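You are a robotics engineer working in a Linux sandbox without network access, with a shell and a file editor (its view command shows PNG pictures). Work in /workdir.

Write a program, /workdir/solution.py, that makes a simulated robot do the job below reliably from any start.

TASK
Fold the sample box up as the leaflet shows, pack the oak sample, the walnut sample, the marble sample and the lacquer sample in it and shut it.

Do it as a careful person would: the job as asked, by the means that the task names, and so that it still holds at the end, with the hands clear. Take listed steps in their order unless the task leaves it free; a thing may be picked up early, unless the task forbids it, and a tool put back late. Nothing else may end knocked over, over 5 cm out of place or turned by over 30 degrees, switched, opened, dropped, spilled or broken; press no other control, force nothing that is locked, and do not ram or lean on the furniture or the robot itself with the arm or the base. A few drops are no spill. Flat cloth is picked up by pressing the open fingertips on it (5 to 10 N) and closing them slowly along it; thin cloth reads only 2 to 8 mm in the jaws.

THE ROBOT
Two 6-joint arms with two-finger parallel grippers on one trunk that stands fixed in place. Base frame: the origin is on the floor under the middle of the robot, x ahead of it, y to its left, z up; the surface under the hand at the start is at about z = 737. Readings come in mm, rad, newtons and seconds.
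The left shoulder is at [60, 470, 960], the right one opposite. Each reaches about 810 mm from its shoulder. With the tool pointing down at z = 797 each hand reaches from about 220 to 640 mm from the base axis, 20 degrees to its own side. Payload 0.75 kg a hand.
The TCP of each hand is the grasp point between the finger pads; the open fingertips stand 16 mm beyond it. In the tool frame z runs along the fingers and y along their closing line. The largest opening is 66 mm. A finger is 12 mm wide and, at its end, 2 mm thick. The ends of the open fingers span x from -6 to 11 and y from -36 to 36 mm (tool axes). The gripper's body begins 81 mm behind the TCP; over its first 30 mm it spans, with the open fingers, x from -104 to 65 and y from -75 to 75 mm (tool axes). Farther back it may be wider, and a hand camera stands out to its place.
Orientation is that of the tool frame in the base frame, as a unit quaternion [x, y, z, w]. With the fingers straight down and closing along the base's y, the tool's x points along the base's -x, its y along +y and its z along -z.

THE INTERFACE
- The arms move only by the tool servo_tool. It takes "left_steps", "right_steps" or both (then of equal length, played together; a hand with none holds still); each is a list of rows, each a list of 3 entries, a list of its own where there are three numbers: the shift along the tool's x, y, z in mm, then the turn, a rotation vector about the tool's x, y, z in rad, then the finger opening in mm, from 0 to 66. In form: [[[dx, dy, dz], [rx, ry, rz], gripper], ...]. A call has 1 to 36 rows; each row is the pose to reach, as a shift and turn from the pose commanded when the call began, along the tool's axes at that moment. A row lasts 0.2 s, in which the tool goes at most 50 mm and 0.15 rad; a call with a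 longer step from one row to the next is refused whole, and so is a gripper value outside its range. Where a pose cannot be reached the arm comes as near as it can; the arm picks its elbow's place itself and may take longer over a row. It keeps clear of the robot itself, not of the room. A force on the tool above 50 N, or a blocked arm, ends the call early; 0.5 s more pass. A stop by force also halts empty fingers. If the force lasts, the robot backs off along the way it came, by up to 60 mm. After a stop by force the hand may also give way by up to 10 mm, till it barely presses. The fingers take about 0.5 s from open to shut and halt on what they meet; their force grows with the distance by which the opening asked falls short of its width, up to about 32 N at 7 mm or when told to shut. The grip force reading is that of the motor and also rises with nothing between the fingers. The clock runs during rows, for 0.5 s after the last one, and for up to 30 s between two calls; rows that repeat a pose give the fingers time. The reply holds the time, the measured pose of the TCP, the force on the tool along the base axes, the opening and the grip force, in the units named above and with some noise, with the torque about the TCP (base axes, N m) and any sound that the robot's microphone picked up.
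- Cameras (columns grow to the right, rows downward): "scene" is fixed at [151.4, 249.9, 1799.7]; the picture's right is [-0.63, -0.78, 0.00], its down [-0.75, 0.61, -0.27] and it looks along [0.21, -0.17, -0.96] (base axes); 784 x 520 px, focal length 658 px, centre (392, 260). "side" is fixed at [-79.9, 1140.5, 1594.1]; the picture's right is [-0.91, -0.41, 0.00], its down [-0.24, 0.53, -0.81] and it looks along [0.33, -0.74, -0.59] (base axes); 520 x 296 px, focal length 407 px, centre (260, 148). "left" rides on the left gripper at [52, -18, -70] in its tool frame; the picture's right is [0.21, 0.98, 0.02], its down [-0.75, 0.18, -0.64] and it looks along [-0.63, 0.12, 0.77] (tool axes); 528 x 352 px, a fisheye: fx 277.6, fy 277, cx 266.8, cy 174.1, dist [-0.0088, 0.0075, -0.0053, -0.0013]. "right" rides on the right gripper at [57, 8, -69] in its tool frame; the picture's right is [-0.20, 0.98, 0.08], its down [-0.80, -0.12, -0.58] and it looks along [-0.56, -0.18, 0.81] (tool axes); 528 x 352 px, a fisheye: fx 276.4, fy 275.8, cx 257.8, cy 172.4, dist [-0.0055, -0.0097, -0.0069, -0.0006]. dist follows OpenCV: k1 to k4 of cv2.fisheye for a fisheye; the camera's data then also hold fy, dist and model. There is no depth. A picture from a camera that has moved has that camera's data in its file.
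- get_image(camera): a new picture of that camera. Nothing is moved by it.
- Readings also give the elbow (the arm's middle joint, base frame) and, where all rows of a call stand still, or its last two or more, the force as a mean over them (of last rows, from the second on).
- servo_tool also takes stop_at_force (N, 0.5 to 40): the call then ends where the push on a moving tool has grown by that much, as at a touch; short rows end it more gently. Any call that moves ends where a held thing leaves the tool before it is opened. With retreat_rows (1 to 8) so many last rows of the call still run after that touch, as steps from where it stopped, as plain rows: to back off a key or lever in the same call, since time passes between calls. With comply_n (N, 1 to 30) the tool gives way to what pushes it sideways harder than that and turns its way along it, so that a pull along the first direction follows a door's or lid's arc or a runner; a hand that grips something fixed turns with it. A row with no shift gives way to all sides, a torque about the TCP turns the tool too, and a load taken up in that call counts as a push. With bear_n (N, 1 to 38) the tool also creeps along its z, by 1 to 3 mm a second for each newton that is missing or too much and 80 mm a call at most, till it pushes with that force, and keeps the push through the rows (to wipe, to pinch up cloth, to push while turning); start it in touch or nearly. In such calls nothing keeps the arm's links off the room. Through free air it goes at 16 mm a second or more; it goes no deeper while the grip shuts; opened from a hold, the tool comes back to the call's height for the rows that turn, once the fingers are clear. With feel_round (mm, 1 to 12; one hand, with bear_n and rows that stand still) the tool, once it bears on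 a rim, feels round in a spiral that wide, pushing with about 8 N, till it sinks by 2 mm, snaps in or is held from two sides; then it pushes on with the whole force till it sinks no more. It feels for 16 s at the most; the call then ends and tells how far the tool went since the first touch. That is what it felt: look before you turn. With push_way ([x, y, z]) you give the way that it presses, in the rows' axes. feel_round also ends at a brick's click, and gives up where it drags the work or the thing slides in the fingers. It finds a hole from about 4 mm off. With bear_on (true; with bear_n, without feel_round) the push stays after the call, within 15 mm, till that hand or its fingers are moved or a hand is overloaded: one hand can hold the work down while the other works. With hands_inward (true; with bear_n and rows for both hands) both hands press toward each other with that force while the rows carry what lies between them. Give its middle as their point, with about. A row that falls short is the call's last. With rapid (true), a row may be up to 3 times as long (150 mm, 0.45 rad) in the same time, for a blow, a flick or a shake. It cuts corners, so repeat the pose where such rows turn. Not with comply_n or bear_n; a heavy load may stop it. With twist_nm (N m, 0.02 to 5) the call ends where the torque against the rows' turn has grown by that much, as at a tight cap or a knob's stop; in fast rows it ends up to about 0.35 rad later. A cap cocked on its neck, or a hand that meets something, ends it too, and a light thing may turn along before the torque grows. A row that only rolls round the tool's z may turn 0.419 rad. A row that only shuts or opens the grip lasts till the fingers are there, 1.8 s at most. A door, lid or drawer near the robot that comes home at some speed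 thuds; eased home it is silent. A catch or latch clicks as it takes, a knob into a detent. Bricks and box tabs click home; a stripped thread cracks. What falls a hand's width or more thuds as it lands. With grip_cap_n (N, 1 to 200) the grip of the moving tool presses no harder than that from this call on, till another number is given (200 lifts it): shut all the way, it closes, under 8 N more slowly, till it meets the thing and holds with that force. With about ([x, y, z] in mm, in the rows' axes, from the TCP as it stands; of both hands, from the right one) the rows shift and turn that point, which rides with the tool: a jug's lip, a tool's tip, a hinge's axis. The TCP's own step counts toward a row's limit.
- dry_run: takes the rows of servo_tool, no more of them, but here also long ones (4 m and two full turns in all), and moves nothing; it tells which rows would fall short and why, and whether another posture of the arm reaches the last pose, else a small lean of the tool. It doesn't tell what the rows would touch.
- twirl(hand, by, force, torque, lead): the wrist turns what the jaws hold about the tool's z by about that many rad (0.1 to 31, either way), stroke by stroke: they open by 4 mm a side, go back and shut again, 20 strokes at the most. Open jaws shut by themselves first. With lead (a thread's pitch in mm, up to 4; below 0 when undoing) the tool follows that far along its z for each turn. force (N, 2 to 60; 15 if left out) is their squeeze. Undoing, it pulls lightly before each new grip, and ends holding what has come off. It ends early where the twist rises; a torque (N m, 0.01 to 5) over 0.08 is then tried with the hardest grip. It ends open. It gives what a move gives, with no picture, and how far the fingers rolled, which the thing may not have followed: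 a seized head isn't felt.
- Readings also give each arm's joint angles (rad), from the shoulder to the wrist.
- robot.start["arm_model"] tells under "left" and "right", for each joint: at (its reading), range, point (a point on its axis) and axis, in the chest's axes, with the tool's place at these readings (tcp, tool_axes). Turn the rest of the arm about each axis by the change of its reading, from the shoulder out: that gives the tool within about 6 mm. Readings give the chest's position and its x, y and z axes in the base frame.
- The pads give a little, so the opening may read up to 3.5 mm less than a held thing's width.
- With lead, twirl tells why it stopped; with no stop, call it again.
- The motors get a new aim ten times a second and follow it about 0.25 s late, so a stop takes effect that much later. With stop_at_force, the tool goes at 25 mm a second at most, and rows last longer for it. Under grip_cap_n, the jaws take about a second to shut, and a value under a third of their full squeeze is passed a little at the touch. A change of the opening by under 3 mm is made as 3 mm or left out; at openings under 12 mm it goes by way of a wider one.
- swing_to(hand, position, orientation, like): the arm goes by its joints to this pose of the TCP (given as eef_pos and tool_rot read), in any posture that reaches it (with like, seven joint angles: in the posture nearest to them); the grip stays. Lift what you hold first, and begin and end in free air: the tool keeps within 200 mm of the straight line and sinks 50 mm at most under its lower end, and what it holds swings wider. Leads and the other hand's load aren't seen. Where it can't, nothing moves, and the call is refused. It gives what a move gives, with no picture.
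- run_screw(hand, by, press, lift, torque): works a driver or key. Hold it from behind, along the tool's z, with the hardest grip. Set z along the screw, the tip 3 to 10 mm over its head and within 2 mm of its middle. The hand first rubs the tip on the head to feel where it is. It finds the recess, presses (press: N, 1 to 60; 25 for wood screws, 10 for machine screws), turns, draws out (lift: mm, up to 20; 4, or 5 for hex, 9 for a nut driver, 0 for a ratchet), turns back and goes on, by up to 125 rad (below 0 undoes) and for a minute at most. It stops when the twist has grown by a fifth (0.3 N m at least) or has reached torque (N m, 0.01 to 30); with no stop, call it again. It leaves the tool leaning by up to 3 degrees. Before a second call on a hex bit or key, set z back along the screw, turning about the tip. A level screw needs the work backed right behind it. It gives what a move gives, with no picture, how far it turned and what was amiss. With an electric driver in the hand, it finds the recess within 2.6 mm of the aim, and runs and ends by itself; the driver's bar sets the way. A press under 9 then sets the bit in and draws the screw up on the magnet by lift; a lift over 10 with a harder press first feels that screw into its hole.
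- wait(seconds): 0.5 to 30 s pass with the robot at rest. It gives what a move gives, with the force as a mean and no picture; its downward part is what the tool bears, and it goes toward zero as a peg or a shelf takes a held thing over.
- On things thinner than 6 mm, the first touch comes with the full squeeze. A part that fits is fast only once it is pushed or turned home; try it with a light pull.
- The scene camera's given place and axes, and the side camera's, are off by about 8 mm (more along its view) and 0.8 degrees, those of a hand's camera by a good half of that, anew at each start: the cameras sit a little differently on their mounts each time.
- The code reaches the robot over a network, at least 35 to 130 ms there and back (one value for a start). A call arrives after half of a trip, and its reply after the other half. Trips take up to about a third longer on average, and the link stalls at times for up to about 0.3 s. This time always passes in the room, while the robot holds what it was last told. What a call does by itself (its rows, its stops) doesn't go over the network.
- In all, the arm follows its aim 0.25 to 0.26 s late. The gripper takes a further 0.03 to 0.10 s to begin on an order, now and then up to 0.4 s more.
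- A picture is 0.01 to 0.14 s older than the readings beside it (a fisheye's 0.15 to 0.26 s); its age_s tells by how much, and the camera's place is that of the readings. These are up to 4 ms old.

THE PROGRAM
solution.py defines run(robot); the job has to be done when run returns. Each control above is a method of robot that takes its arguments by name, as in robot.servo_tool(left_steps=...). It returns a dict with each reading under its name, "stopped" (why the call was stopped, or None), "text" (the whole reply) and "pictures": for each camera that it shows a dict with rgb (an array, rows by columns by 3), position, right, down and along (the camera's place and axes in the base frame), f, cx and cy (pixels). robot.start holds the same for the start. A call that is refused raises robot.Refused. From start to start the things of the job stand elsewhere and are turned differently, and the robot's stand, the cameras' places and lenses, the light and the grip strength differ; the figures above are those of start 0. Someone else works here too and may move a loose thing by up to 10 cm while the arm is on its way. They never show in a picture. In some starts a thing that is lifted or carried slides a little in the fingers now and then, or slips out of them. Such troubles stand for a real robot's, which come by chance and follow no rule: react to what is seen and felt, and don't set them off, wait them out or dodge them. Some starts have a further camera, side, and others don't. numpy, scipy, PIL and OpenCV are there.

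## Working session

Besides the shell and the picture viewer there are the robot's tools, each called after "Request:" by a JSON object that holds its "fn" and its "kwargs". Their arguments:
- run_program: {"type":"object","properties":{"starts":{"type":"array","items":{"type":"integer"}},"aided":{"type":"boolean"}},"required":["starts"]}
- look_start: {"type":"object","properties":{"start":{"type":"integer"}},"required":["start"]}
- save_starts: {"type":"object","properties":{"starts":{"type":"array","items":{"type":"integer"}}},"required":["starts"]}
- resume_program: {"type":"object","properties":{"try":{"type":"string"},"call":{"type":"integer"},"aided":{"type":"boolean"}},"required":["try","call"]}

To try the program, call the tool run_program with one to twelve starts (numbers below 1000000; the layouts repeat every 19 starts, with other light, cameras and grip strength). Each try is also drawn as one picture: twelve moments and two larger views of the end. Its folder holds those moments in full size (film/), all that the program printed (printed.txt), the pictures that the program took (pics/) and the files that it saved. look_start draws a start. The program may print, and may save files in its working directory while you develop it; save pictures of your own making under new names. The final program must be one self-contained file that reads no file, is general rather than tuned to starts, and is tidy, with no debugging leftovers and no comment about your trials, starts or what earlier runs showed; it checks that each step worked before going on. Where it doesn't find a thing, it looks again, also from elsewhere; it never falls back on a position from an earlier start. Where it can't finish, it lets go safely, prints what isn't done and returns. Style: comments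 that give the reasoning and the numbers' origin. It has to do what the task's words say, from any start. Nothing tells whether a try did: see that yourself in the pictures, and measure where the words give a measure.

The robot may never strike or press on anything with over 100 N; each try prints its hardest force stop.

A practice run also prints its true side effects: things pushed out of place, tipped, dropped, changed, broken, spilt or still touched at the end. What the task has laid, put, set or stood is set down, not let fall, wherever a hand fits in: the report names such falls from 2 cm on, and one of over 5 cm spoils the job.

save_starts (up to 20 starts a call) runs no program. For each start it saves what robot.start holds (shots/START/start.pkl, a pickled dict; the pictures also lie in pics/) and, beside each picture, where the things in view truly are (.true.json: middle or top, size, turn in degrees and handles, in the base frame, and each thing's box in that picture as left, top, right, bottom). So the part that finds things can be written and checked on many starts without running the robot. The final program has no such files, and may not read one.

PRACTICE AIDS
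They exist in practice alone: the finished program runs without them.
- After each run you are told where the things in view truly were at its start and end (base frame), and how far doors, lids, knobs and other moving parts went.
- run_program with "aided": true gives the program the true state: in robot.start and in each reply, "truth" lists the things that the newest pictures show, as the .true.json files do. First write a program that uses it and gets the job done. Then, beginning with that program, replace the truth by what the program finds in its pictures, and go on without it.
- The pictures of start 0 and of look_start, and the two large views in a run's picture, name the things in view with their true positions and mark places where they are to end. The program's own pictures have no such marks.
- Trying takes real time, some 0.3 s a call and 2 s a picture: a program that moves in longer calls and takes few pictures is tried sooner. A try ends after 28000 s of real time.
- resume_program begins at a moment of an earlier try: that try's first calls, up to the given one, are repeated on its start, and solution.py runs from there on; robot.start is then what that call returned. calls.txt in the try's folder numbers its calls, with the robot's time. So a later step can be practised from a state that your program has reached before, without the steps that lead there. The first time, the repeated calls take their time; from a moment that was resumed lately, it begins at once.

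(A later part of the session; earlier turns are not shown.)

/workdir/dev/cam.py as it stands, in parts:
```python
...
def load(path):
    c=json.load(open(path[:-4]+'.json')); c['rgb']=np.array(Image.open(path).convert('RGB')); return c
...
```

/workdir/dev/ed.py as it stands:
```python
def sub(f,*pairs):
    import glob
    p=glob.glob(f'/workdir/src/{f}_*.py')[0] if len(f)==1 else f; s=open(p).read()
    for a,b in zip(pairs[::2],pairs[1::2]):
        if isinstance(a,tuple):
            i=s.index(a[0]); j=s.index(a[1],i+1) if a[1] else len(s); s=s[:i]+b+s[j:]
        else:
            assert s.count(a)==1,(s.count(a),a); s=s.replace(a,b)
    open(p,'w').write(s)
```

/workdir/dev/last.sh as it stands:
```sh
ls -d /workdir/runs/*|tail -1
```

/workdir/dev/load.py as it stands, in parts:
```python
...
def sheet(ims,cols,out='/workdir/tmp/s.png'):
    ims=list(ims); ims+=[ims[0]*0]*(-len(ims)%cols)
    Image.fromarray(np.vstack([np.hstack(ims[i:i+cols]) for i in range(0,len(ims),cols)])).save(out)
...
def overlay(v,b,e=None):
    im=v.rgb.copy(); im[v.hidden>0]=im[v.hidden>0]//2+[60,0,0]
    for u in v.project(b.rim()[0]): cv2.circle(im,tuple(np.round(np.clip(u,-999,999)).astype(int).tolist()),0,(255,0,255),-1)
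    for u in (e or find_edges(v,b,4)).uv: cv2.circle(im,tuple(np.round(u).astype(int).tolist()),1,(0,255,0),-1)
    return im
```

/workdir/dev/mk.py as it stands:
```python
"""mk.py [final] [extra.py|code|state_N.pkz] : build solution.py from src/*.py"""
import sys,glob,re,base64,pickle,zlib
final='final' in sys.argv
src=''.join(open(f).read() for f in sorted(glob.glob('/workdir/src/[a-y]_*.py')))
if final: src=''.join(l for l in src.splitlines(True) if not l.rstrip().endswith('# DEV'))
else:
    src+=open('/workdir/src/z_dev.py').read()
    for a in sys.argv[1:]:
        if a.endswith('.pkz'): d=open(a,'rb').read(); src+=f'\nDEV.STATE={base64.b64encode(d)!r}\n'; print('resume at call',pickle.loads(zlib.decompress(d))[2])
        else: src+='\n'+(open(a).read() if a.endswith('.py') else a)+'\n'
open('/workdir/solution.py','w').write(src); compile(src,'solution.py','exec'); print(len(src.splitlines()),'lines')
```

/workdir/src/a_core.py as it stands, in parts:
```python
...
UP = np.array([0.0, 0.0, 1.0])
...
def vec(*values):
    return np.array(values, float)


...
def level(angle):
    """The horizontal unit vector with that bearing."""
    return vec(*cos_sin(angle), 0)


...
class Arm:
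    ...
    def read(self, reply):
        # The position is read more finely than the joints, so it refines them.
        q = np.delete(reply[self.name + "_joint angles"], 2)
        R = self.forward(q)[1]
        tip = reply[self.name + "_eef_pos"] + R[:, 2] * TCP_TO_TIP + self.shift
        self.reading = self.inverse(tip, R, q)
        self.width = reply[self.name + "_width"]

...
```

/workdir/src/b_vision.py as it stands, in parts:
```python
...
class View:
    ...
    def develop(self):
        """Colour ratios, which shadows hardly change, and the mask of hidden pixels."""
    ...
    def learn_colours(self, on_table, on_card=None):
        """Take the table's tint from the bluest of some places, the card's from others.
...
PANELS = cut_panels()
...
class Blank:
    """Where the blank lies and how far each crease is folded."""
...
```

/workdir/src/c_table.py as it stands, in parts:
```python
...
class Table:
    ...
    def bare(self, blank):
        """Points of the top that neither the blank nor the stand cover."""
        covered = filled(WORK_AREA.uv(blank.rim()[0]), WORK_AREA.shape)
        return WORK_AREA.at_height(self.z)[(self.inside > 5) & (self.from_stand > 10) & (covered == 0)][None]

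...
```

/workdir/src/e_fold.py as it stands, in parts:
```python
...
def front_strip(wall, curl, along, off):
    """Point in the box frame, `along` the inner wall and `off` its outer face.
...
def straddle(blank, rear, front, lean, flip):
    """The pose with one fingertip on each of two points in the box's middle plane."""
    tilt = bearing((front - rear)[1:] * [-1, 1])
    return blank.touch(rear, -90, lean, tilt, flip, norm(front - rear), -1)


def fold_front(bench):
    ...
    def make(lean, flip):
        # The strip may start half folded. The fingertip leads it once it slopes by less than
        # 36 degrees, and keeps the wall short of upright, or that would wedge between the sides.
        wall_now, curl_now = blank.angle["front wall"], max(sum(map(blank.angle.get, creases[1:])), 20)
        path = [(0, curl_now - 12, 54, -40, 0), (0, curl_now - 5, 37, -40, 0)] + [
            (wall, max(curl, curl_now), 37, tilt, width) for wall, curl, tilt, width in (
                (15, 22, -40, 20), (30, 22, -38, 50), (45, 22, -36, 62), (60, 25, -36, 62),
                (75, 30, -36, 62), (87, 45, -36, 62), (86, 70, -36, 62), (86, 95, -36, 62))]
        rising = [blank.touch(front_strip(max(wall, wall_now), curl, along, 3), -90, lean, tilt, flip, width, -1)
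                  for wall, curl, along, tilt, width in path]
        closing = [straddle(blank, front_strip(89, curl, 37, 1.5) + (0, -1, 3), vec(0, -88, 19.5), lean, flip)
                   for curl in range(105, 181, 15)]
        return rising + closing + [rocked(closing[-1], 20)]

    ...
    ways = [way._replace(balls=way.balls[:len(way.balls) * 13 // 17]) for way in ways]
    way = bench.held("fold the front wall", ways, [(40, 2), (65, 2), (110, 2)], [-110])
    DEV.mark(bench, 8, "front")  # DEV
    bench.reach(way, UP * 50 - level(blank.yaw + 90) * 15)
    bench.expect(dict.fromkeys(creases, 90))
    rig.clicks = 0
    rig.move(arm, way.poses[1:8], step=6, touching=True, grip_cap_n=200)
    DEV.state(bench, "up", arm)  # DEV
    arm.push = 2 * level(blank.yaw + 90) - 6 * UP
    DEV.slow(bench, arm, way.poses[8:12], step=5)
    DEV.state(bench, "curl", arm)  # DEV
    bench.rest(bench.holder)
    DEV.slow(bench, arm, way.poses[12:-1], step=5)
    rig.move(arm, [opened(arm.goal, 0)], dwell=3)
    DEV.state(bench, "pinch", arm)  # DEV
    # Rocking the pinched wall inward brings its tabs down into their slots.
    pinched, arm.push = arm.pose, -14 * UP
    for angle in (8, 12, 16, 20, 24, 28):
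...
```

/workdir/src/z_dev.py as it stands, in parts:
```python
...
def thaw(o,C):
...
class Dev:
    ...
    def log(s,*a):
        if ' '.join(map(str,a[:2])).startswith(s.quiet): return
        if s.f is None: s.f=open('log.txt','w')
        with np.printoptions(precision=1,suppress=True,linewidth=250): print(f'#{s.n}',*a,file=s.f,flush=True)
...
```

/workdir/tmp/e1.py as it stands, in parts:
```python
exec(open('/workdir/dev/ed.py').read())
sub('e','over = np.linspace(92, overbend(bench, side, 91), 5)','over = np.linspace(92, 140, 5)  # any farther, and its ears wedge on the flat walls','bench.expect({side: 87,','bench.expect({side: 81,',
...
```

```bash
cd /workdir && cat > /tmp/p.py <<'E'
exec(open('/workdir/dev/ed.py').read())
sub('e','''        closing = [straddle(blank, front_strip(89, curl, 37, 1.5) + (0, -1, 3), vec(0, -88, 19.5), lean, flip)
                   for curl in range(105, 181, 15)]
''','''        closing = [straddle(blank, front_strip(89 - short, curl, 37, 1.5) + (0, -1, 3),
                            vec(0, -88 - short, 19.5), lean, flip)
                   for curl, short in ((105, 7), (120, 7), (135, 7), (150, 6), (165, 4), (180, 2))]
''','(86, 70, -36, 62), (86, 95, -36, 62)','(86, 70, -36, 62), (84, 95, -36, 62)',
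'''    arm.push = 2 * level(blank.yaw + 90) - 6 * UP
''','''    arm.push = -6 * UP
''')
E
python3 /tmp/p.py; python3 dev/mk.py runs/058_start4/state_8.pkz "DEV.cheat=True;DEV.patience=1"; cat > dev/l.sh <<'E'
#!/bin/bash
# l.sh from_step pattern [run]
R=${3:-$(/workdir/dev/last.sh)}
sed -n "/===== $1 /,\$p" $R/log.txt | grep -E "$2" | sed -E 's/ push [^ ]+//; s/servo_tool stopped in row.*left the tool.*/slip/; s/  +/ /g' | cut -c1-160
E
sed -n '/^def sight_sample/,/^def working_place/p;/^def spare_places/,$p' src/f_pack.py
```

```text
resume at call 325
2156 lines
def sight_sample(bench, name):
    """See exactly where a sample lies now, since it may have been moved."""
    for _ in range(2):
        place = bench.samples[name].p
        arm = min(bench.rig.arms, key=lambda arm: norm(arm.shoulder - place))
        bench.release()
        bench.rest(bench.rig.other(arm))
        if respot(bench, name, bench.view_from(arm, place + UP * 230, place)) < np.inf:
            return
        search_sample(bench, name)
    raise Setback(f"the {name} sample was not recognised from close by")


def working_place(bench, wanted):
def spare_places(bench, name, free):
    """Places to put a sample down, the handiest first; `free` maps the room there is."""
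    table, sample = bench.table, bench.samples[name]
    others = sample_balls([other for other in bench.samples.values() if other is not sample])
    places = []
    for p in WORK_AREA.at_height(table.z)[::2, ::2][((free > 42) & (table.inside > 36)
                                                     & (table.from_stand > 65))[::2, ::2]]:
        to_shoulder = min((arm.shoulder - p for arm in bench.rig.arms), key=norm)[:2]
        if p[0] > PLATFORM_X + 60 and 250 < norm(to_shoulder) < 660:
            # Lengthwise toward the shoulder, a leaning hand can take it from farther off.
            place = sample._replace(p=p, yaw=bearing(to_shoulder) + 90)
            jaws = np.column_stack([sample_points(place, [(-36, 0, 5), (36, 0, 5)]), (12, 12)])
            room = min(gap(np.vstack([sample_balls([place]), jaws]), others),
                       table.read(free, sample_balls([place])).min() - 24)
            if room > 8:
                places.append((0.1 * norm(p - sample.p) + 0.5 * max(norm(to_shoulder) - 560, 0)
                               - min(room, 16), place))
    return [place for _, place in sorted(places, key=lambda entry: entry[0])[:120:4]]


def carry_ways(bench, name, goal):
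    """Ways to take a sample by its long sides and to put it down at `goal`."""
    blank, start, walls = bench.blank, bench.samples[name], bench.blank.balls()
    others = [other for other in (*bench.samples.values(), *bench.packed.values()) if other is not start]

    def make(lean, tilt, flip, half_turns):
        def at(p, part, width):
            yaw = start.yaw + part * (wrap(2 * (goal.yaw - start.yaw)) / 2 + 180 * half_turns)
            return Blank(p, yaw).touch(UP * (4 + abs(tilt) / 3), 0, lean, tilt, flip, width)

        return [at(start.p + UP * 35, 0, OPEN), at(start.p, 0, OPEN),
                *[at(p, part, start.size[0]) for p, part in zip(places, parts)], at(goal.p, 1, start.size[0] + 6)]

    # It goes straight or else round the raised lid, and is turned on the last stretch.
    behind = min(blank.to_box(start.p)[1], 330)
    for detour in [[]] + [blank.to_base([(x, behind, 0), (x, 40, 0)]) for x in (-165, 165) if behind > 60]:
        corners = [start.p, *detour, goal.p]
        stretches = [np.linspace(a, b, int(norm(b - a) / 30) + 4) for a, b in zip(corners, corners[1:])]
        places = np.vstack(stretches)
        parts = np.r_[np.zeros(len(places) - len(stretches[-1])), np.linspace(0, 1, len(stretches[-1]))]
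        # It is carried low, just over the other samples, and higher only to clear the walls.
        near_wall = cdist(places[:, :2], walls[walls[:, 2] < start.p[2] + 55, :2]).min(axis=1, initial=np.inf) < 70
        places[:, 2] = start.p[2] + np.where(near_wall, 62, 30)
        if gap(np.column_stack([places + UP * 42, np.full(len(places), 45)]), walls) > 0:
            ways = [way for arm in bench.rig.arms for way in bench.rig.ways(
                arm, make, product((0, 12, -12, 24, -24, 36, -36), (0, 12, -12), FLIPS, (0, 1, -1)),
                lambda lean, tilt, flip, half_turns: 0.25 * abs(lean) + 1.5 * abs(tilt) + 2 * abs(half_turns),
                np.vstack([walls, sample_balls(others)]) - [0, 0, 0, 6])]
            if ways:
                return ways
    return []


def carry(bench, name, goal, ways):
    rig = bench.rig
    way = bench.alone(f"carry the {name} sample", ways)
    arm = way.arm
    bench.reach(way, UP * 30)
    if respot(bench, name, bench.picture(arm)) > 15:
        raise Setback(f"the {name} sample has moved")
    ways = [other for other in carry_ways(bench, name, goal)
            if other.arm is arm and abs(other.q - way.q).max() < 0.5]
    _, down, *carried, put = rig.best(ways, f"take the {name} sample").poses
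    rig.move(arm, [shifted(down, UP * 22)], step=15)
    rig.settle(arm)
    rig.move(arm, [down], step=8)
    rig.settle(arm)
    rig.move(arm, [opened(down, 0)], dwell=4, touching=True, grip_cap_n=200)
    DEV.state(bench, "gripped", arm)  # DEV
    width = arm.width
    if not 38 < width < 56:
        raise Setback(f"the {name} sample was not gripped")
    try:
        for stretch in (carried[:1], carried[1:], carried[-1:], [put]):
            rig.move(arm, [opened(pose, 0) for pose in stretch], step=12, touching=stretch[0] is put)
            if arm.width < width - 10:
                raise Setback(f"the {name} sample slipped out of the fingers")
    except Setback:
        if arm.width >= width - 10:  # still held, so it goes back to where it lay
            rig.move(arm, [opened(carried[0]._replace(p=vec(*carried[0].p[:2], arm.goal.p[2])), 0),
                           opened(down, 0)], step=12, touching=True)
        raise
    DEV.state(bench, "put", arm)  # DEV
    rig.move(arm, [opened(put, width + 10)], dwell=3, touching=True)
    bench.samples[name] = goal
    bench.leave(arm, UP * 65)
    DEV.sample(name, goal, goal.p)  # DEV


def bring(bench, name, goals):
    """Carry a sample to the first of `goals()` that a hand can; else draw it nearer first."""
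    for _ in range(3):
        for goal in goals():
            ways = carry_ways(bench, name, goal)
            if ways:
                return carry(bench, name, goal, ways)
        draw_nearer(bench, name)
        sight_sample(bench, name)
    raise Setback(f"no hand can carry the {name} sample")


def draw_nearer(bench, name):
    """Move a sample to a handier place or, if no hand can grip it, turn it.

    A hand reaches far only if it leans, which it can do along the sample's length. So
    the sample's near corner is pushed round till its end points at the shoulder.
    """
    rig, sample = bench.rig, bench.samples[name]
    free = distance_map(filled(WORK_AREA.uv(bench.blank.rim()[0]), WORK_AREA.shape))
    for goal in spare_places(bench, name, free):
        ways = carry_ways(bench, name, goal)
        if ways:
            return carry(bench, name, goal, ways)
    arm = min(rig.arms, key=lambda arm: norm(arm.shoulder - sample.p))
    corner = np.sign((arm.shoulder - sample.p) @ rot_z(sample.yaw))

    def make(lean, flip):
        return [Blank(sample.p, sample.yaw).touch(corner * (17, y, z), 90, lean, 0, flip, 0)
                for y, z in ((48, 30), (48, 5), (0, 5))]

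    others = sample_balls([other for other in bench.samples.values() if other is not sample])
    way = bench.alone(f"turn the {name} sample", rig.ways(
        arm, make, product((0, 20, -20, 35, -35, 50, -50), FLIPS), lambda lean, flip: 0.2 * abs(lean),
        np.vstack([bench.blank.balls(), others - [0, 0, 0, 8]])))
    bench.reach(way, UP * 30)
    rig.move(arm, way.poses[1:], step=6, touching=True)
    bench.samples[name] = sample._replace(yaw=sample.yaw - 55 * corner[0] * corner[1])
    return bench.leave(arm, UP * 60)


def pack(bench, name):
    """Put a sample on the box's floor, clear of where the flap and the wings come down."""
    blank = bench.blank
    sight_sample(bench, name)

    def slots():
        places = [blank.to_base((x, y, CARD)) for y in (42, -28) for x in (35, -35)]
        return [bench.samples[name]._replace(p=p, yaw=blank.yaw) for p in places
                if all(norm(p - other.p) > 50 for other in bench.packed.values())]

    bring(bench, name, slots)
    bench.packed[name] = bench.samples.pop(name)
```

Request:
{"fn": "resume_program", "kwargs": {"try": "058_start4", "call": 325, "aided": true}}

```text
start 4: the program ran to its end; ended at 1419 s after 247 calls; force stops 0; side effects: none; picture: runs/067_start4/film.png
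truly, at the start (base frame, mm): sample box middle [411.0, 119.0, 733.0], turned 6.0 degrees; oak sample middle [558.0, -128.0, 740.0], turned 19.0 degrees; sample box inside top [411.0, 120.0, 734.0], turned 6.0 degrees; walnut sample middle [422.0, -217.0, 740.0], turned -43.0 degrees; marble sample middle [517.0, -280.0, 740.0], turned -156.0 degrees; lacquer sample middle [331.0, -157.0, 740.0], turned 121.0 degrees; sample box left front ear middle [309.0, -6.0, 733.0], turned to -0.0 degrees (shut 90.0, open 0.0); sample box left side middle [296.0, 105.0, 733.0], turned to 0.0 degrees (shut 90.0, open 0.0); sample box front wall middle [424.0, 8.0, 733.0], turned to -0.0 degrees (shut 90.0, open 0.0); sample box wall top middle [427.0, -19.0, 733.0], turned to -0.0 degrees (shut 90.0, open 0.0); sample box inner wall middle [430.0, -45.0, 733.0], turned to 0.0 degrees (shut 90.0, open 0.0); sample box left back ear middle [284.0, 215.0, 733.0], turned to 0.0 degrees (shut 90.0, open 0.0); sample box back wall middle [399.0, 229.0, 733.0], turned to -0.0 degrees (shut 90.0, open 0.0); sample box right front ear middle [539.0, 20.0, 733.0], turned to -0.0 degrees (shut 90.0, open 0.0); sample box right side middle [526.0, 132.0, 733.0], turned to 0.0 degrees (shut 90.0, open 0.0); sample box left lid wing middle [281.0, 325.0, 733.0], turned to 0.0 degrees (shut 90.0, open 0.0)
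truly, at the end (base frame, mm): sample box middle [407.0, -53.0, 733.0], turned 4.0 degrees; oak sample middle [437.0, -8.0, 743.0], turned 5.0 degrees; sample box inside top [406.0, -51.0, 734.0], turned 4.0 degrees; walnut sample middle [369.0, -13.0, 743.0], turned 5.0 degrees; marble sample middle [443.0, -77.0, 743.0], turned -176.0 degrees; lacquer sample middle [373.0, -81.0, 743.0], turned -176.0 degrees; sample box lid flap middle [393.0, 121.0, 934.0], turned to 53.3 degrees (shut 90.0, open 0.0); sample box lid middle [395.0, 99.0, 842.0], turned to 21.0 degrees (shut 90.0, open 0.0); sample box left lid wing middle [305.0, 76.0, 852.0], turned to 76.0 degrees (shut 90.0, open 0.0); sample box wall top middle [413.0, -136.0, 781.0], turned to 81.3 degrees (shut 90.0, open 0.0); sample box front wall middle [413.0, -140.0, 757.0], turned to 89.5 degrees (shut 90.0, open 0.0); sample box inner wall middle [413.0, -132.0, 758.0], turned to 97.8 degrees (shut 90.0, open 0.0); sample box right lid wing middle [487.0, 90.0, 852.0], turned to 76.1 degrees (shut 90.0, open 0.0); sample box right front ear middle [475.0, -131.0, 757.0], turned to 89.6 degrees (shut 90.0, open 0.0); sample box left side middle [315.0, -60.0, 757.0], turned to 89.0 degrees (shut 90.0, open 0.0); sample box back wall middle [399.0, 50.0, 750.0], turned to 45.9 degrees (shut 90.0, open 0.0)
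truly, parts that move: sample box left front ear turns from 90 (shut) to 0 (open) degrees: -0 at the start, -0 to 90.2 on the way, 90 at the end; sample box left side turns from 90 (shut) to 0 (open) degrees: 0 at the start, 0 to 90 on the way, 89 at the end; sample box front wall turns from 90 (shut) to 0 (open) degrees: -0 at the start, -0.1 to 90.7 on the way, 89.5 at the end; sample box wall top turns from 90 (shut) to 0 (open) degrees: -0 at the start, -0 to 82.7 on the way, 81.3 at the end; sample box inner wall turns from 90 (shut) to 0 (open) degrees: 0 at the start, 0 to 135.2 on the way, 97.8 at the end; sample box left back ear turns from 90 (shut) to 0 (open) degrees: 0 at the start, 0 to 93.6 on the way, 93.6 at the end; sample box back wall turns from 90 (shut) to 0 (open) degrees: -0 at the start, -1.5 to 57.9 on the way, 45.9 at the end; sample box right front ear turns from 90 (shut) to 0 (open) degrees: -0 at the start, -0 to 90.2 on the way, 89.6 at the end
Could not shut the box: no hand reaches to tuck the flap in.
```

```bash
cd /workdir && dev/l.sh 8 "up lag| [0-3] F|pinch|click" | sed -n '8,19p'; dev/l.sh 13 .
```

```text
#364 up lag 2,-2,3 w61.5 err -1,-2,2,0 FW=80 WT=15 IW=35
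#365 0 F[-4 -4 8] lag 1,-1,0 w62.0 err -1,-2,2,0 FW=78 WT=20 IW=57
#366 1 F[-5 -2 10] lag 2,1,3 w62.2 err -1,-2,2,0 FW=80 IW=72 LFE=90
#367 2 F[2 4 9] lag 2,3,5 w55.5 err -2,-2,2,0 WT=15 IW=78
#368 3 F[-4 -4 5] lag 2,3,10 w48.2 err -2,-2,2,0 IW=86 RS=80 LS=80 LFE=88
#371 0 F[-12 -9 18] lag 3,3,10 w40.8 err -2,0,2,0 WT=10 IW=102 RS=84 LS=84
#372 1 F[-10 -7 17] lag 3,5,10 w33.0 err -2,-1,2,0 tilt1 FW=83 WT=9 IW=116 RS=87 LS=87
#374 2 F[-2 -2 11] lag 2,2,4 w20.0 err -2,1,2,0 FW=90 WT=18 IW=135 RS=89 LS=89 RFE=90
#375 3 F[ 1 1 12] lag 2,3,3 w14.0 err -2,2,2,0 tilt1 WT=37 IW=129 LFE=90
#376 pinch lag 2,2,4 w11.8 err -2,1,2,0 tilt1 WT=42
#380 !! servo_tool heard: click, click
#399 0 F[ 1 1 -7] lag -1,-1,-3 w6.2 err -1,3,2,0 L=8 FL=18
#469 ===== 13 pack the oak sample t=1185
#473 sample oak [ 570. -208.5] moved 2 0.95 err [-1. 1.5] -1
#473 plan carry the oak sample right (12, 0, 1, 0) 7 7
#477 sample oak [ 570. -208.5] moved 0 0.94 err [-1. 1.5] -1
#480 gripped lag 0,0,-1 w45.5 err 0,3,3,0 LW=80
#484 put lag -2,-1,0 w45.5 err 0,3,3,0 
#486 sample oak [431.9 5.7] moved 0 0.95 err [0.9 0.7] -1
#486 ===== 14 pack the walnut sample t=1223
#488 sample walnut [ 290. -290.] moved 0 0.95 err [ 1. -1.] -1
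#488 plan carry the walnut sample right (0, 0, 1, 0) 8 8
#491 sample walnut [ 288.5 -288.5] moved 2 0.94 err [-0.5 0.5] -1
#494 gripped lag 0,0,-1 w45.5 err 0,3,3,0 
#499 put lag 0,-2,0 w45.5 err 0,3,3,0 
#501 sample walnut [362. 1.9] moved 0 0.95 err [-1. -0.1] 0
#501 ===== 15 pack the marble sample t=1252
#503 sample marble [ 517.5 -279. ] moved 2 0.95 err [0.5 1. ] 0
#503 plan carry the marble sample right (0, 0, 1, 0) 7 7
#507 sample marble [ 517.5 -277.5] moved 2 0.97 err [0.5 2.5] 0
#513 gripped lag 2,1,1 w46.0 err 0,3,3,0 
#517 put lag -1,0,2 w46.0 err 0,3,3,0 
#519 sample marble [435.7 -64.2] moved 0 0.95 err [0.7 1.8] 0
#519 ===== 16 pack the lacquer sample t=1282
#521 sample lacquer [ 318.5 -391.5] moved 2 0.95 err [ 0.5 -0.5] 1
#521 plan carry the lacquer sample right (0, 0, 1, 0) 9 9
#525 sample lacquer [ 318.5 -390. ] moved 2 0.98 err [0.5 1. ] 1
#531 gripped lag 0,0,0 w45.5 err 0,3,3,0 RW=80
#536 put lag -1,0,1 w45.5 err 0,3,3,0 
#538 sample lacquer [365.8 -68. ] moved 0 0.95 err [ 0.8 -0. ] 0
#538 ===== 17 shut the box t=1318
#538 held swing the lid over (38, -1) 41 ((-83, 51), 0, 15, 1, 66.0) 22 27 False
#545 look 390 442 [397. -42.] 3 err -2,0,2,0 
#553 over lag 10,2,36 w66.0 err -9,11,2,-1 tilt4 WT=82 IW=98 L=42 FL=52 RW=77 LW=76
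#555 free lag -1,1,1 w65.8 err -10,14,2,-1 L=27
#555 plan back the box left (45, -1) 20 20
#562 stop lag 0,1,-3 w65.8 err -10,14,2,-1 BW=57 L=22
#568 look 352 425 [407. -54.] 5 err -1,-1,2,1 
#568 SETBACK no hand reaches to tuck the flap in
```

```bash
cd /workdir && sed -n '/^class View/,/^Panel = /p' src/b_vision.py | head -n -8; sed -n '/^def filled/,/^class Grid/p;/^def search_blank/,/^def calibrate/p;/^def track/,$p' src/b_vision.py; cat dev/load.py
```

```text
class View:
    """A picture, the place of its camera, and which pixels the robot itself hides."""

    def __init__(self, picture, rig, arm=None):
        self.arm = arm
        self.rgb = np.asarray(picture["rgb"])
        self.focal = vec(picture["f"], picture.get("fy", picture["f"]))
        self.centre = vec(picture["cx"], picture["cy"]) - 0.5  # to pixel middles
        self.fisheye = list(picture["dist"]) if picture.get("model") == "fisheye" else None
        self.p = vec(*picture["position"])
        self.R = from_rotvec(to_rotvec(vec(picture["right"], picture["down"], picture["along"]).T))
        self.robot_balls = np.vstack([other.balls(other.q, other.width)
                                      for other in rig.arms if other is not arm])
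        if arm:
            self.reading, self.width = arm.reading, arm.width
            tip, R = arm.forward(arm.reading)
            self.on_tool = R.T @ (self.p - tip + arm.shift), R.T @ self.R
        self.locate()
        self.develop()

    def locate(self):
        """Place a hand's camera by the arm's calibration."""
        if self.arm:
            tip, R = self.arm.forward(self.reading + self.arm.offset)
            self.p = tip + R @ (self.on_tool[0] + self.arm.mount[:3])
            self.R = R @ from_rotvec(self.arm.mount[3:]) @ self.on_tool[1]

    def develop(self):
        """Colour ratios, which shadows hardly change, and the mask of hidden pixels."""
        smooth = cv2.GaussianBlur(self.rgb.astype(np.float32), (0, 0), 0.7)
        logs = np.log(smooth + 6)
        self.light = logs.mean(axis=2)
        self.tint = logs[..., ::2] - logs[..., 1:2]  # red and blue against green
        self.red_less_blue = smooth[..., 0] - smooth[..., 2]
        rows, columns = self.light.shape
        pixels = np.dstack(np.meshgrid(np.arange(0.5, columns, 2), np.arange(0.5, rows, 2)))
        rays = self.rays(pixels)
        to_balls = self.robot_balls[:, :3] - self.p
        tangent = np.sqrt(np.maximum(norm(to_balls) ** 2 - (self.robot_balls[:, 3] + 6) ** 2, 0))
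        hidden = (rays @ to_balls.T > tangent).any(axis=2)
        for z in (PLATFORM_LOW, PLATFORM_HIGH):
            x = self.p[0] + rays[..., 0] * (z - self.p[2]) / np.minimum(rays[..., 2], -1e-3)
            hidden |= (x < PLATFORM_X + 6) & (self.p[2] > z)
        if self.fisheye:
            hidden |= norm((pixels - self.centre) / self.focal) > 1.05  # the lens's dark rim
        self.hidden = cv2.resize(hidden.astype(np.float32), (columns, rows))
        if self.arm:
            self.hide_fingers()

    def hide_fingers(self):
        tip, R = self.arm.forward(self.reading + self.arm.offset)
        for k in (1, -1):
            rings = []
            for height in np.r_[-4, 0:100:6]:
                across = np.interp(height, [0, 55, 70, 95], [6, 22, 31, 25]) + 4
                thick = np.interp(height, [0, 45, 70], [2, 20, 25]) + 4
                ring = vec(*[(x, k * (self.width / 2 + y), -height)
                             for x in (-across, 0, across) for y in (-3, thick / 2, thick)])
                rings.append(self.project(tip + ring @ R.T))
            for pair in zip(rings, rings[1:]):
                cv2.fillConvexPoly(self.hidden, cv2.convexHull(np.vstack(pair).astype(np.int32)), 1)

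    def stretch(self, angle):
        """The fisheye's distortion factor at an angle off its axis."""
        return np.polyval([*self.fisheye[::-1], 1], np.minimum(angle, 1.3) ** 2)

    def lens(self, points):
        if self.fisheye:
            off_axis = np.hypot(points[..., 0], points[..., 1]) + 1e-9
            angle = np.arctan2(off_axis, points[..., 2])
            scale = angle * self.stretch(angle) / off_axis
        else:
            scale = 1 / np.maximum(points[..., 2], 1)
        return self.centre + self.focal * points[..., :2] * scale[..., None]

    def project(self, points):
        return self.lens((points - self.p) @ self.R)

    def rays(self, uv):
        flat = (uv - self.centre) / self.focal
        size = norm(flat)[..., None] + 1e-9
        angle = size / self.stretch(size / self.stretch(size)) if self.fisheye else np.arctan(size)
        return np.concatenate([flat / size * np.sin(angle), np.cos(angle)], -1) @ self.R.T

    def seen_at(self, image, points):
        uv = self.project(points)
        return sample_at(image, uv)[sample_at(self.hidden, uv, 1) == 0]

    def learn_colours(self, on_table, on_card=None):
        """Take the table's tint from the bluest of some places, the card's from others.

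        `warmth` is then 0 on the table, 1 on card and about 0.4 on grey things.
        """
        red_less_blue = np.float32([1, -1])
        tints, lights = (self.seen_at(image, on_table) for image in (self.tint, self.light))
        if len(tints) < 100:
            self.hidden[:], tints, lights = 1, self.tint[0], self.light[0]
        blue = tints @ red_less_blue < np.percentile(tints @ red_less_blue, 6) + 0.15
        tint = np.median(tints[blue], axis=0)
        self.colour = np.dstack([self.tint, self.light - np.percentile(lights[blue], 85)])
        # Things differ from the table in tint or, like white marble, are far lighter.
        unlike = np.maximum(norm(self.tint - tint) / max(0.55 * norm(tint), 0.09),
                            self.colour[..., 2] / 0.25)
        self.thing = np.float32(np.interp(unlike, [0.75, 1.25], [-1, 1]))
        warmth = (self.tint - tint) @ red_less_blue
        card = [] if on_card is None else self.seen_at(warmth, on_card)
        self.warmth = warmth / (max(float(np.percentile(card, 60)), 0.4) if len(card) > 20 else 0.65)
        self.card = np.float32(np.interp(self.warmth, [0.15, 0.35, 0.55, 0.8], [-1, 0, 0, 1])
                               * (self.hidden == 0))
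def filled(outlines, shape):
    """Mask of the panels, given their rim points' places in a picture or a map."""
    mask = np.zeros(shape, np.uint8)
    corners = np.round(np.clip(outlines, -3000, 3000) * 8).astype(np.int32)
    for index in range(len(PANELS)):
        cv2.fillPoly(mask, [corners[RIM_OWNER == index]], 1, shift=3)
    return mask


# Rim points found in a picture: which ones, on which face, where, and the edge's normal.
Edges = namedtuple("Edges", "index face uv normal sought")


def find_edges(view, blank, search):
    """Steps from card to table within `search` pixels of the model's silhouette."""
    points, outward, faces = blank.rim()
    uv = view.project(points)
    along = view.project(points + np.cross(faces, outward)) - uv
    normal = along[:, ::-1] * [1, -1] / (norm(along)[:, None] + 1e-9)
    normal *= np.sign(((view.project(points + outward) - uv) * normal).sum(1))[:, None]
    # Of the card's two faces, the one that lies farther out makes the silhouette.
    to_face = view.project(points + faces * CARD / 2) - uv
    face = np.sign((to_face * normal).sum(1))[:, None]
    covered = filled(uv, view.light.shape).astype(np.float32)
    uv = uv + face * to_face

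    def across(steps):
        return uv[:, None] + normal[:, None] * np.asarray(steps)[:, None]

    sought = ((sample_at(covered, across([2.5, 4, 6])).max(1) < 0.3) & outward.any(1)
              & (sample_at(view.hidden, across([-4, 0, 4]), 1).max(1) == 0))
    steps = np.arange(-search - 4, search + 4.1, 0.5)
    warmth, redness = sample_at(view.warmth, across(steps)), sample_at(view.red_less_blue, across(steps))
    seen = sample_at(view.hidden, across(steps), 1) == 0
    is_step = seen[:, :-16] & seen[:, 16:] & (warmth[:, :-16] > 0.65) & (warmth[:, 16:] < 0.33)
    drop = redness[:, 6:-10] - redness[:, 10:-6]
    peak = (drop * is_step * (1 - 0.3 * abs(steps[8:-8]) / search)).argmax(1)
    rows = np.arange(len(peak))
    index = np.flatnonzero(sought & is_step[rows, peak] & (drop[rows, peak] > 4)
                           & (peak > 0) & (peak < drop.shape[1] - 1))
    a, b, c = (drop[index, peak[index] + k] for k in (-1, 0, 1))
    offset = steps[8:-8][peak[index]] + 0.5 * np.clip(0.5 * (a - c) / np.minimum(a - 2 * b + c, -1e-6), -1, 1)
    return Edges(index, face[index], uv[index] + normal[index] * offset[:, None], normal[index], sought.sum())


def fit(sightings, apply, spread, searches):
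    """Fit blanks to their silhouettes; `sightings` are pairs of a view and a blank.

    `apply(x)` changes blanks or calibrations by x, which is expected to be of the size
    `spread`. Returns the numbers of rim points that match and that should be seen,
    and the uncertainty that is left of x.
    """
    def misses(x):
        apply(x * spread)
        rims = {blank: blank.rim() for blank in {blank for _, blank in sightings}}
        out = []
        for (view, blank), edges in zip(sightings, found):
            points, _, faces = rims[blank]
            uv = view.project(points[edges.index] + faces[edges.index] * edges.face * CARD / 2)
            out.append(((uv - edges.uv) * edges.normal).sum(1))
        return np.concatenate(out)

    x, unit = np.zeros(len(spread)), np.eye(len(spread))
    for search in searches:
        found = [find_edges(view, blank, search) for view, blank in sightings]
        miss = misses(x)
        slopes = np.array([misses(x + 1e-3 * step) - miss for step in unit]).T / 1e-3
        for tolerance in vec(0.6, 0.3, 0.15) * search:
            # Neighbouring points share their errors, so each counts as if 1.5 px off.
            weights = 1 / (1 + (miss / tolerance) ** 2) / max(1.5, tolerance) ** 2
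            information = slopes.T * weights @ slopes + unit
            x -= np.linalg.solve(information, slopes.T @ (weights * miss) + x)
            miss = misses(x)
    DEV.fit = dict(found=found, miss=miss)  # DEV
    return ((abs(miss) < 1.2).sum(), sum(edges.sought for edges in found),
            np.sqrt(np.diag(np.linalg.inv(information))) * spread)


class Grid:
def search_blank(views, blank):
    """Put the blank where its footprint best matches the views, wherever that is."""
    grid, size = WORK_AREA, 70
    evidence = sum(sample_at(view.card, view.project(grid.at_height(blank.place[2] + CARD))) for view in views)
    evidence = np.pad(np.tanh(evidence), size)
    rim, best = blank.to_box(blank.rim()[0]), -np.inf
    for yaw in range(-180, 180, 4):
        inside = filled((rim @ rot_z(yaw).T)[:, 1::-1] / grid.cell + size, (2 * size + 1,) * 2)
        ring = cv2.dilate(inside, np.ones((11, 11))) - inside
        # A tan floor looks like card as well, so the table round the blank counts more.
        score = cv2.matchTemplate(evidence, np.float32(inside - 2.5 * ring), cv2.TM_CCORR)
        if score.max() > best:
            best, blank.yaw = score.max(), yaw
            blank.place[:2] = grid.xy[np.unravel_index(score.argmax(), score.shape)]


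def calibrate(rig, sightings, searches):
def track(views, blank, unsure):
    """Fit the blank's place and folds to the views; tells whether they match."""
    place, yaw, angles = blank.place.copy(), blank.yaw, dict(blank.angle)
    bent = [name for name in PANELS if angles[name]]

    def apply(x):
        blank.place, blank.yaw = place + x[:3], yaw + x[3]
        blank.angle.update({name: angles[name] + change for name, change in zip(bent, x[4:])})

    matched, sought, _ = fit([(view, blank) for view in views], apply,
                             vec(10, 10, 0.3, 3, *[0.3] * len(bent)), (24, 12, 6, 3))
    DEV.match = matched, sought  # DEV
    return matched > 0.3 * sought
import glob,json,pickle,sys,time
for _f in sorted(glob.glob('/workdir/src/*.py')): exec(compile(open(_f).read(),_f,'exec'))
from PIL import Image
np.set_printoptions(precision=2,suppress=True,linewidth=220)
DEV.f=sys.stdout
class Fake:
    Refused=KeyError
    def __init__(s,n):
        s.start=pickle.load(open(f'/workdir/shots/{n}/start.pkl','rb')); s.T={}
        for f in glob.glob(f'/workdir/shots/{n}/pics/*.true.json'):
            for t in json.load(open(f))['things']: s.T[t['name']]=t
def sheet(ims,cols,out='/workdir/tmp/s.png'):
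    ims=list(ims); ims+=[ims[0]*0]*(-len(ims)%cols)
    Image.fromarray(np.vstack([np.hstack(ims[i:i+cols]) for i in range(0,len(ims),cols)])).save(out)
def replay(d):
    rec,T=pickle.load(open(d+'/rec.pkl','rb'))
    class R: start=rec[0]
    rig=Rig(R); V0=[View(p,rig,getattr(rig,k,None)) for k,p in rec[0]['pictures'].items()]; M={v.arm.name:v.on_tool for v in V0 if v.arm}; V=[]
    def home(a): a.reading=a.posture(Pose(vec(290,330*a.side,960),hand_axes(90),66))
    for r in rec[1:]:
        (k,p),=r['pictures'].items(); [home(a) for a in rig.arms]; a=getattr(rig,k,None)
        if a:
            Rt=from_rotvec(to_rotvec(vec(p['right'],p['down'],p['along']).T))@M[k][1].T; a.reading=a.posture(Pose(p['position']-Rt@M[k][0],Rt,66))
        V.append(View(p,rig,a))
    for v in V0: v.learn_colours(WORK_AREA.at_height(737))
    b=Blank([0,0,737],0); search_blank(V0,b)
    for v in V0+V: v.learn_colours(WORK_AREA.at_height(737),b.to_base(np.mgrid[-80:80:10,-170:300:10,3:4].T[0]))
    return rig,V0,V,T,b
def overlay(v,b,e=None):
    im=v.rgb.copy(); im[v.hidden>0]=im[v.hidden>0]//2+[60,0,0]
    for u in v.project(b.rim()[0]): cv2.circle(im,tuple(np.round(np.clip(u,-999,999)).astype(int).tolist()),0,(255,0,255),-1)
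    for u in (e or find_edges(v,b,4)).uv: cv2.circle(im,tuple(np.round(u).astype(int).tolist()),1,(0,255,0),-1)
    return im
```

```bash
cd /workdir && cat >> dev/load.py <<'E'
def load_look(f):
    st,vs,T,fresh=pickle.loads(zlib.decompress(open(f,'rb').read())); C={}; b=thaw(st,C); views=thaw(vs,C)
    rim,outward,_=b.blank.rim()
    for v in views: v.develop(); v.learn_colours(b.table.bare(b.blank),(rim-10*outward)[None])
    t=T.get('sample box')
    true=t and Blank([*t['centre'][:2],b.blank.place[2]],t['yaw'],{n:T[n]['now'] for n in PANELS if 'now' in T.get(n,{})})
    return b,views,true,fresh
E
python3 - <<'E'
exec(open('/workdir/dev/load.py').read())
print([ (d.split('/')[-1],len(glob.glob(d+'/look_*'))) for d in sorted(glob.glob('/workdir/runs/0[56]*'))])
ims=[]
fs=sorted(glob.glob('/workdir/runs/067_start4/look_*')); print([f[-8:-4] for f in fs])
for f in ['/workdir/runs/058_start4/look_0257.pkz',fs[0],fs[5]]:
    b,views,true,fresh=load_look(f)
    ims+=[overlay(v,true) for v in views]
sheet(ims,2)
E
```

```text
[('050_start12', 0), ('051_start1', 0), ('051_start10', 0), ('051_start12', 0), ('051_start16', 0), ('051_start33', 0), ('051_start5', 0), ('052_start1', 0), ('052_start14', 0), ('053_start1', 4), ('053_start14', 0), ('054_start1', 16), ('054_start14', 16), ('055_start14', 13), ('055_start4', 4), ('056_start14', 11), ('056_start4', 3), ('057_start4', 2), ('058_start14', 29), ('058_start4', 26), ('059_start14', 9), ('060_start4', 3), ('061_start4', 3), ('062_start4', 4), ('063_start4', 3), ('064_start4', 1), ('065_start4', 1), ('066_start4', 8), ('067_start4', 10)]
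['0350', '0359', '0387', '0420', '0431', '0443', '0457', '0469', '0545', '0568']
```

View /workdir/tmp/s.png

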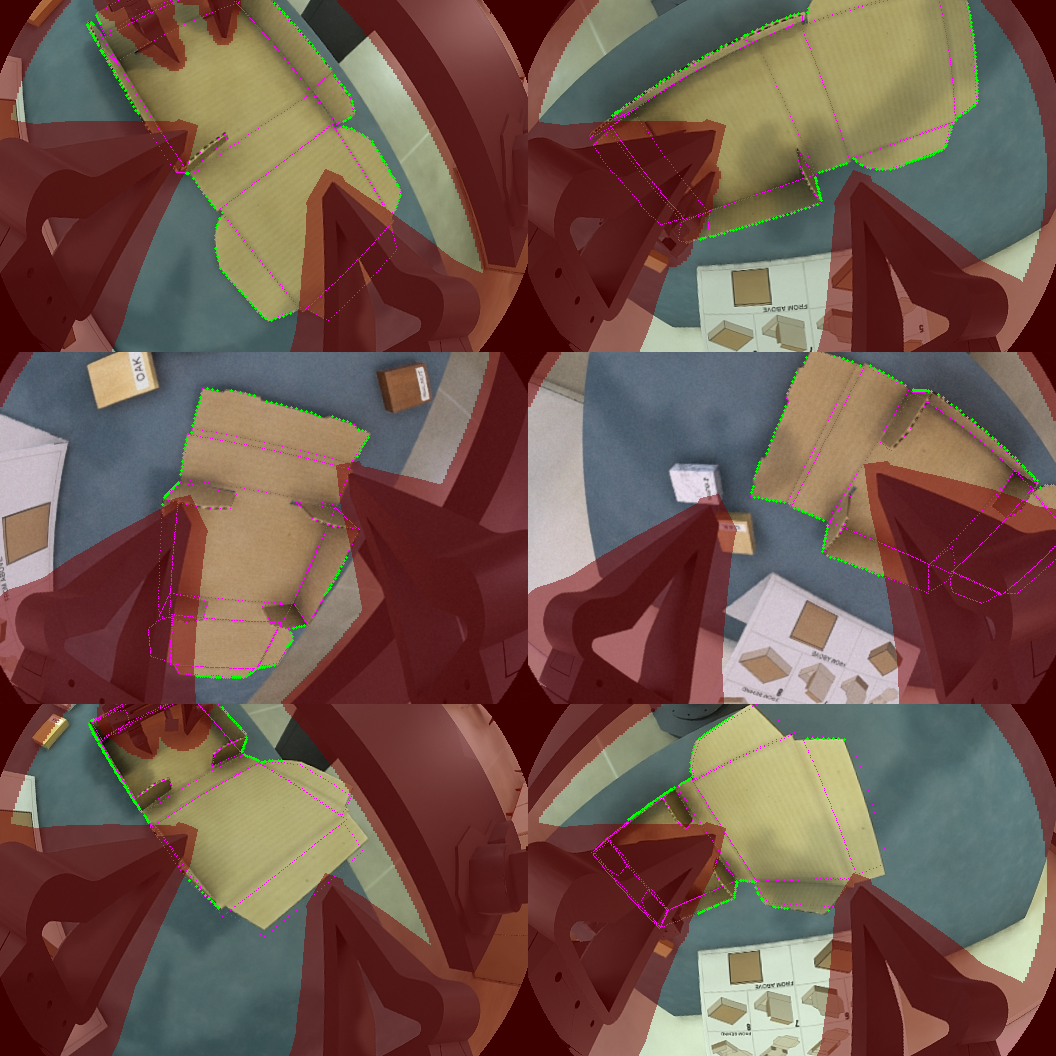

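```bash
cd /workdir && sed -n '/^class Table/,/^SAMPLE\|^Sample/p' src/c_table.py; sed -n '/^class Grid/,/^def search_blank/p;/^def sample_at/,/^class View/p' src/b_vision.py; sed -n '/^def push_blank/,/^def clear_samples/p' src/f_pack.py
```

```text
class Table:
    """Where the table's top is, and what stands on it besides the blank and the samples."""

    def __init__(self, views, blank):
        grid = WORK_AREA
        self.z = blank.place[2]
        things = merged(views, grid, [self.z])
        covered = ndimage.binary_dilation(filled(grid.uv(blank.rim()[0]), grid.shape))
        bare = ndimage.binary_opening(things < -0.3, iterations=2)
        bare &= largest_part(bare | ndimage.binary_dilation(covered, iterations=2))
        top = np.zeros(grid.shape, np.uint8)
        cv2.fillConvexPoly(top, cv2.convexHull(np.argwhere(bare | covered)[:, ::-1].astype(np.int32)), 1)
        # Distance from the table's edge, negative beyond it.
        self.inside = grid.cell * (ndimage.distance_transform_edt(top)
                                   - ndimage.distance_transform_edt(1 - top))
        # Whatever is wider than two samples is the leaflet's stand.
        stand = ndimage.binary_closing(things > 0.3, iterations=1) & (top > 0) & ~covered
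        stand &= ndimage.binary_dilation(ndimage.binary_erosion(stand, iterations=10),
                                         np.ones((3, 3)), iterations=14)
        stand = ndimage.binary_fill_holes(stand)
        stand[-1, -1] = True  # so that distances exist even without a stand
        self.from_stand = grid.cell * ndimage.distance_transform_edt(~stand)
        # It rises by 265 mm over 193 mm, away from the blank.
        back = grid.cell * ndimage.distance_transform_edt(~covered)
        heights = np.minimum(1.4 * (back - back[stand].min()), 265)
        self.obstacles = vec(*[(*grid.xy[i, j], self.z + z, 12)
                               for i, j in np.argwhere(stand) if i % 4 == j % 4 == 0 and back[i, j] < 300
                               for z in np.arange(heights[i, j] - 12, -13, -60)]).reshape(-1, 4)

    def bare(self, blank):
        """Points of the top that neither the blank nor the stand cover."""
        covered = filled(WORK_AREA.uv(blank.rim()[0]), WORK_AREA.shape)
        return WORK_AREA.at_height(self.z)[(self.inside > 5) & (self.from_stand > 10) & (covered == 0)][None]

    @staticmethod
    def read(distances, points):
        cells = np.round(WORK_AREA.uv(points)[..., ::-1]).astype(int)
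        cells = np.clip(cells, 0, np.subtract(WORK_AREA.shape, 1))
        return distances[cells[..., 0], cells[..., 1]]


# `yaw` is the bearing of a sample's short sides, along which the jaws close on it.
Sample = namedtuple("Sample", "p yaw size colour score")
def sample_at(image, uv, outside=0):
    """The image's values at pixel places of the shape (rows, columns, 2)."""
    return cv2.remap(image, uv.astype(np.float32), None, cv2.INTER_LINEAR,
                     borderMode=cv2.BORDER_CONSTANT, borderValue=outside)


class View:
class Grid:
    """Square cells over a part of the table; rows go along x and columns along y."""

    def __init__(self, low, high, cell):
        self.low, self.cell = vec(*low), cell
        self.xy = np.dstack(np.meshgrid(*(np.arange(a, b, cell) for a, b in zip(low, high)), indexing="ij"))
        self.shape = self.xy.shape[:2]

    def at_height(self, z):
        return np.dstack([self.xy, np.full(self.shape, z)])

    def uv(self, points):
        return ((points[..., :2] - self.low) / self.cell)[..., ::-1]


# All that the hands can reach and what stands just beyond it.
WORK_AREA = Grid((60, -560), (900, 760), 5)


def search_blank(views, blank):
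def push_blank(bench, goal):
    """Push the blank toward `goal` with the pad of a finger that slides on the table.

    Pressing on it would not do: the fingers grip card no better than the table does.
    """
    rig = bench.rig
    for index, places in pushes(bench, goal):
        def make(lean, flip):
            def at(place, off, z):
                point = RIM[index] * [1, 1, 0] + RIM_NORMAL[index] * off + UP * z
                return place.touch(point, bearing(RIM_NORMAL[index]), lean, -8, flip, OPEN, 1)

            return [at(places[0], 8, 10), at(places[0], 8, 0), *[at(place, 0, 0) for place in places]]

        ways = [way for arm in rig.arms for way in rig.ways(
            arm, make, product((0, 15, -15, 30, -30, 42, -42), FLIPS), lambda lean, flip: 0.3 * abs(lean),
            bench.things() - [0, 0, 0, 8])]
        if ways:
            way = bench.alone("push the blank", ways)
            bench.reach(way, UP * 60)
            bench.skim(way.arm, way.poses[1:])
            DEV.state(bench, f"pushed {RIM[index][:2].round()} to {places[-1].place[:2].round()} {places[-1].yaw:.0f}", way.arm)  # DEV
            bench.leave(way.arm, UP * 70)
            bench.blank.place, bench.blank.yaw = places[-1].place, places[-1].yaw
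            return bench.look(way.arm, 70)
    raise Setback("no hand reaches to push the blank")


def slide_box(bench, wanted, leeway):
    """Bring the box to a working place, unless it is within `leeway` mm of it."""
    blank, goal = bench.blank, working_place(bench, wanted)
    for _ in range(10):
        if max(norm(goal.place - blank.place), 3 * abs(wrap(goal.yaw - blank.yaw))) < leeway:
            return
        DEV.log("goal", goal.place, goal.yaw)  # DEV
        leeway = 10
        clear_samples(bench, [blank, goal, working_place(bench, RIGHT_PLACE)])
        push_blank(bench, goal)
    raise Setback("the blank does not get to its place")


def clear_samples(bench, places):
```

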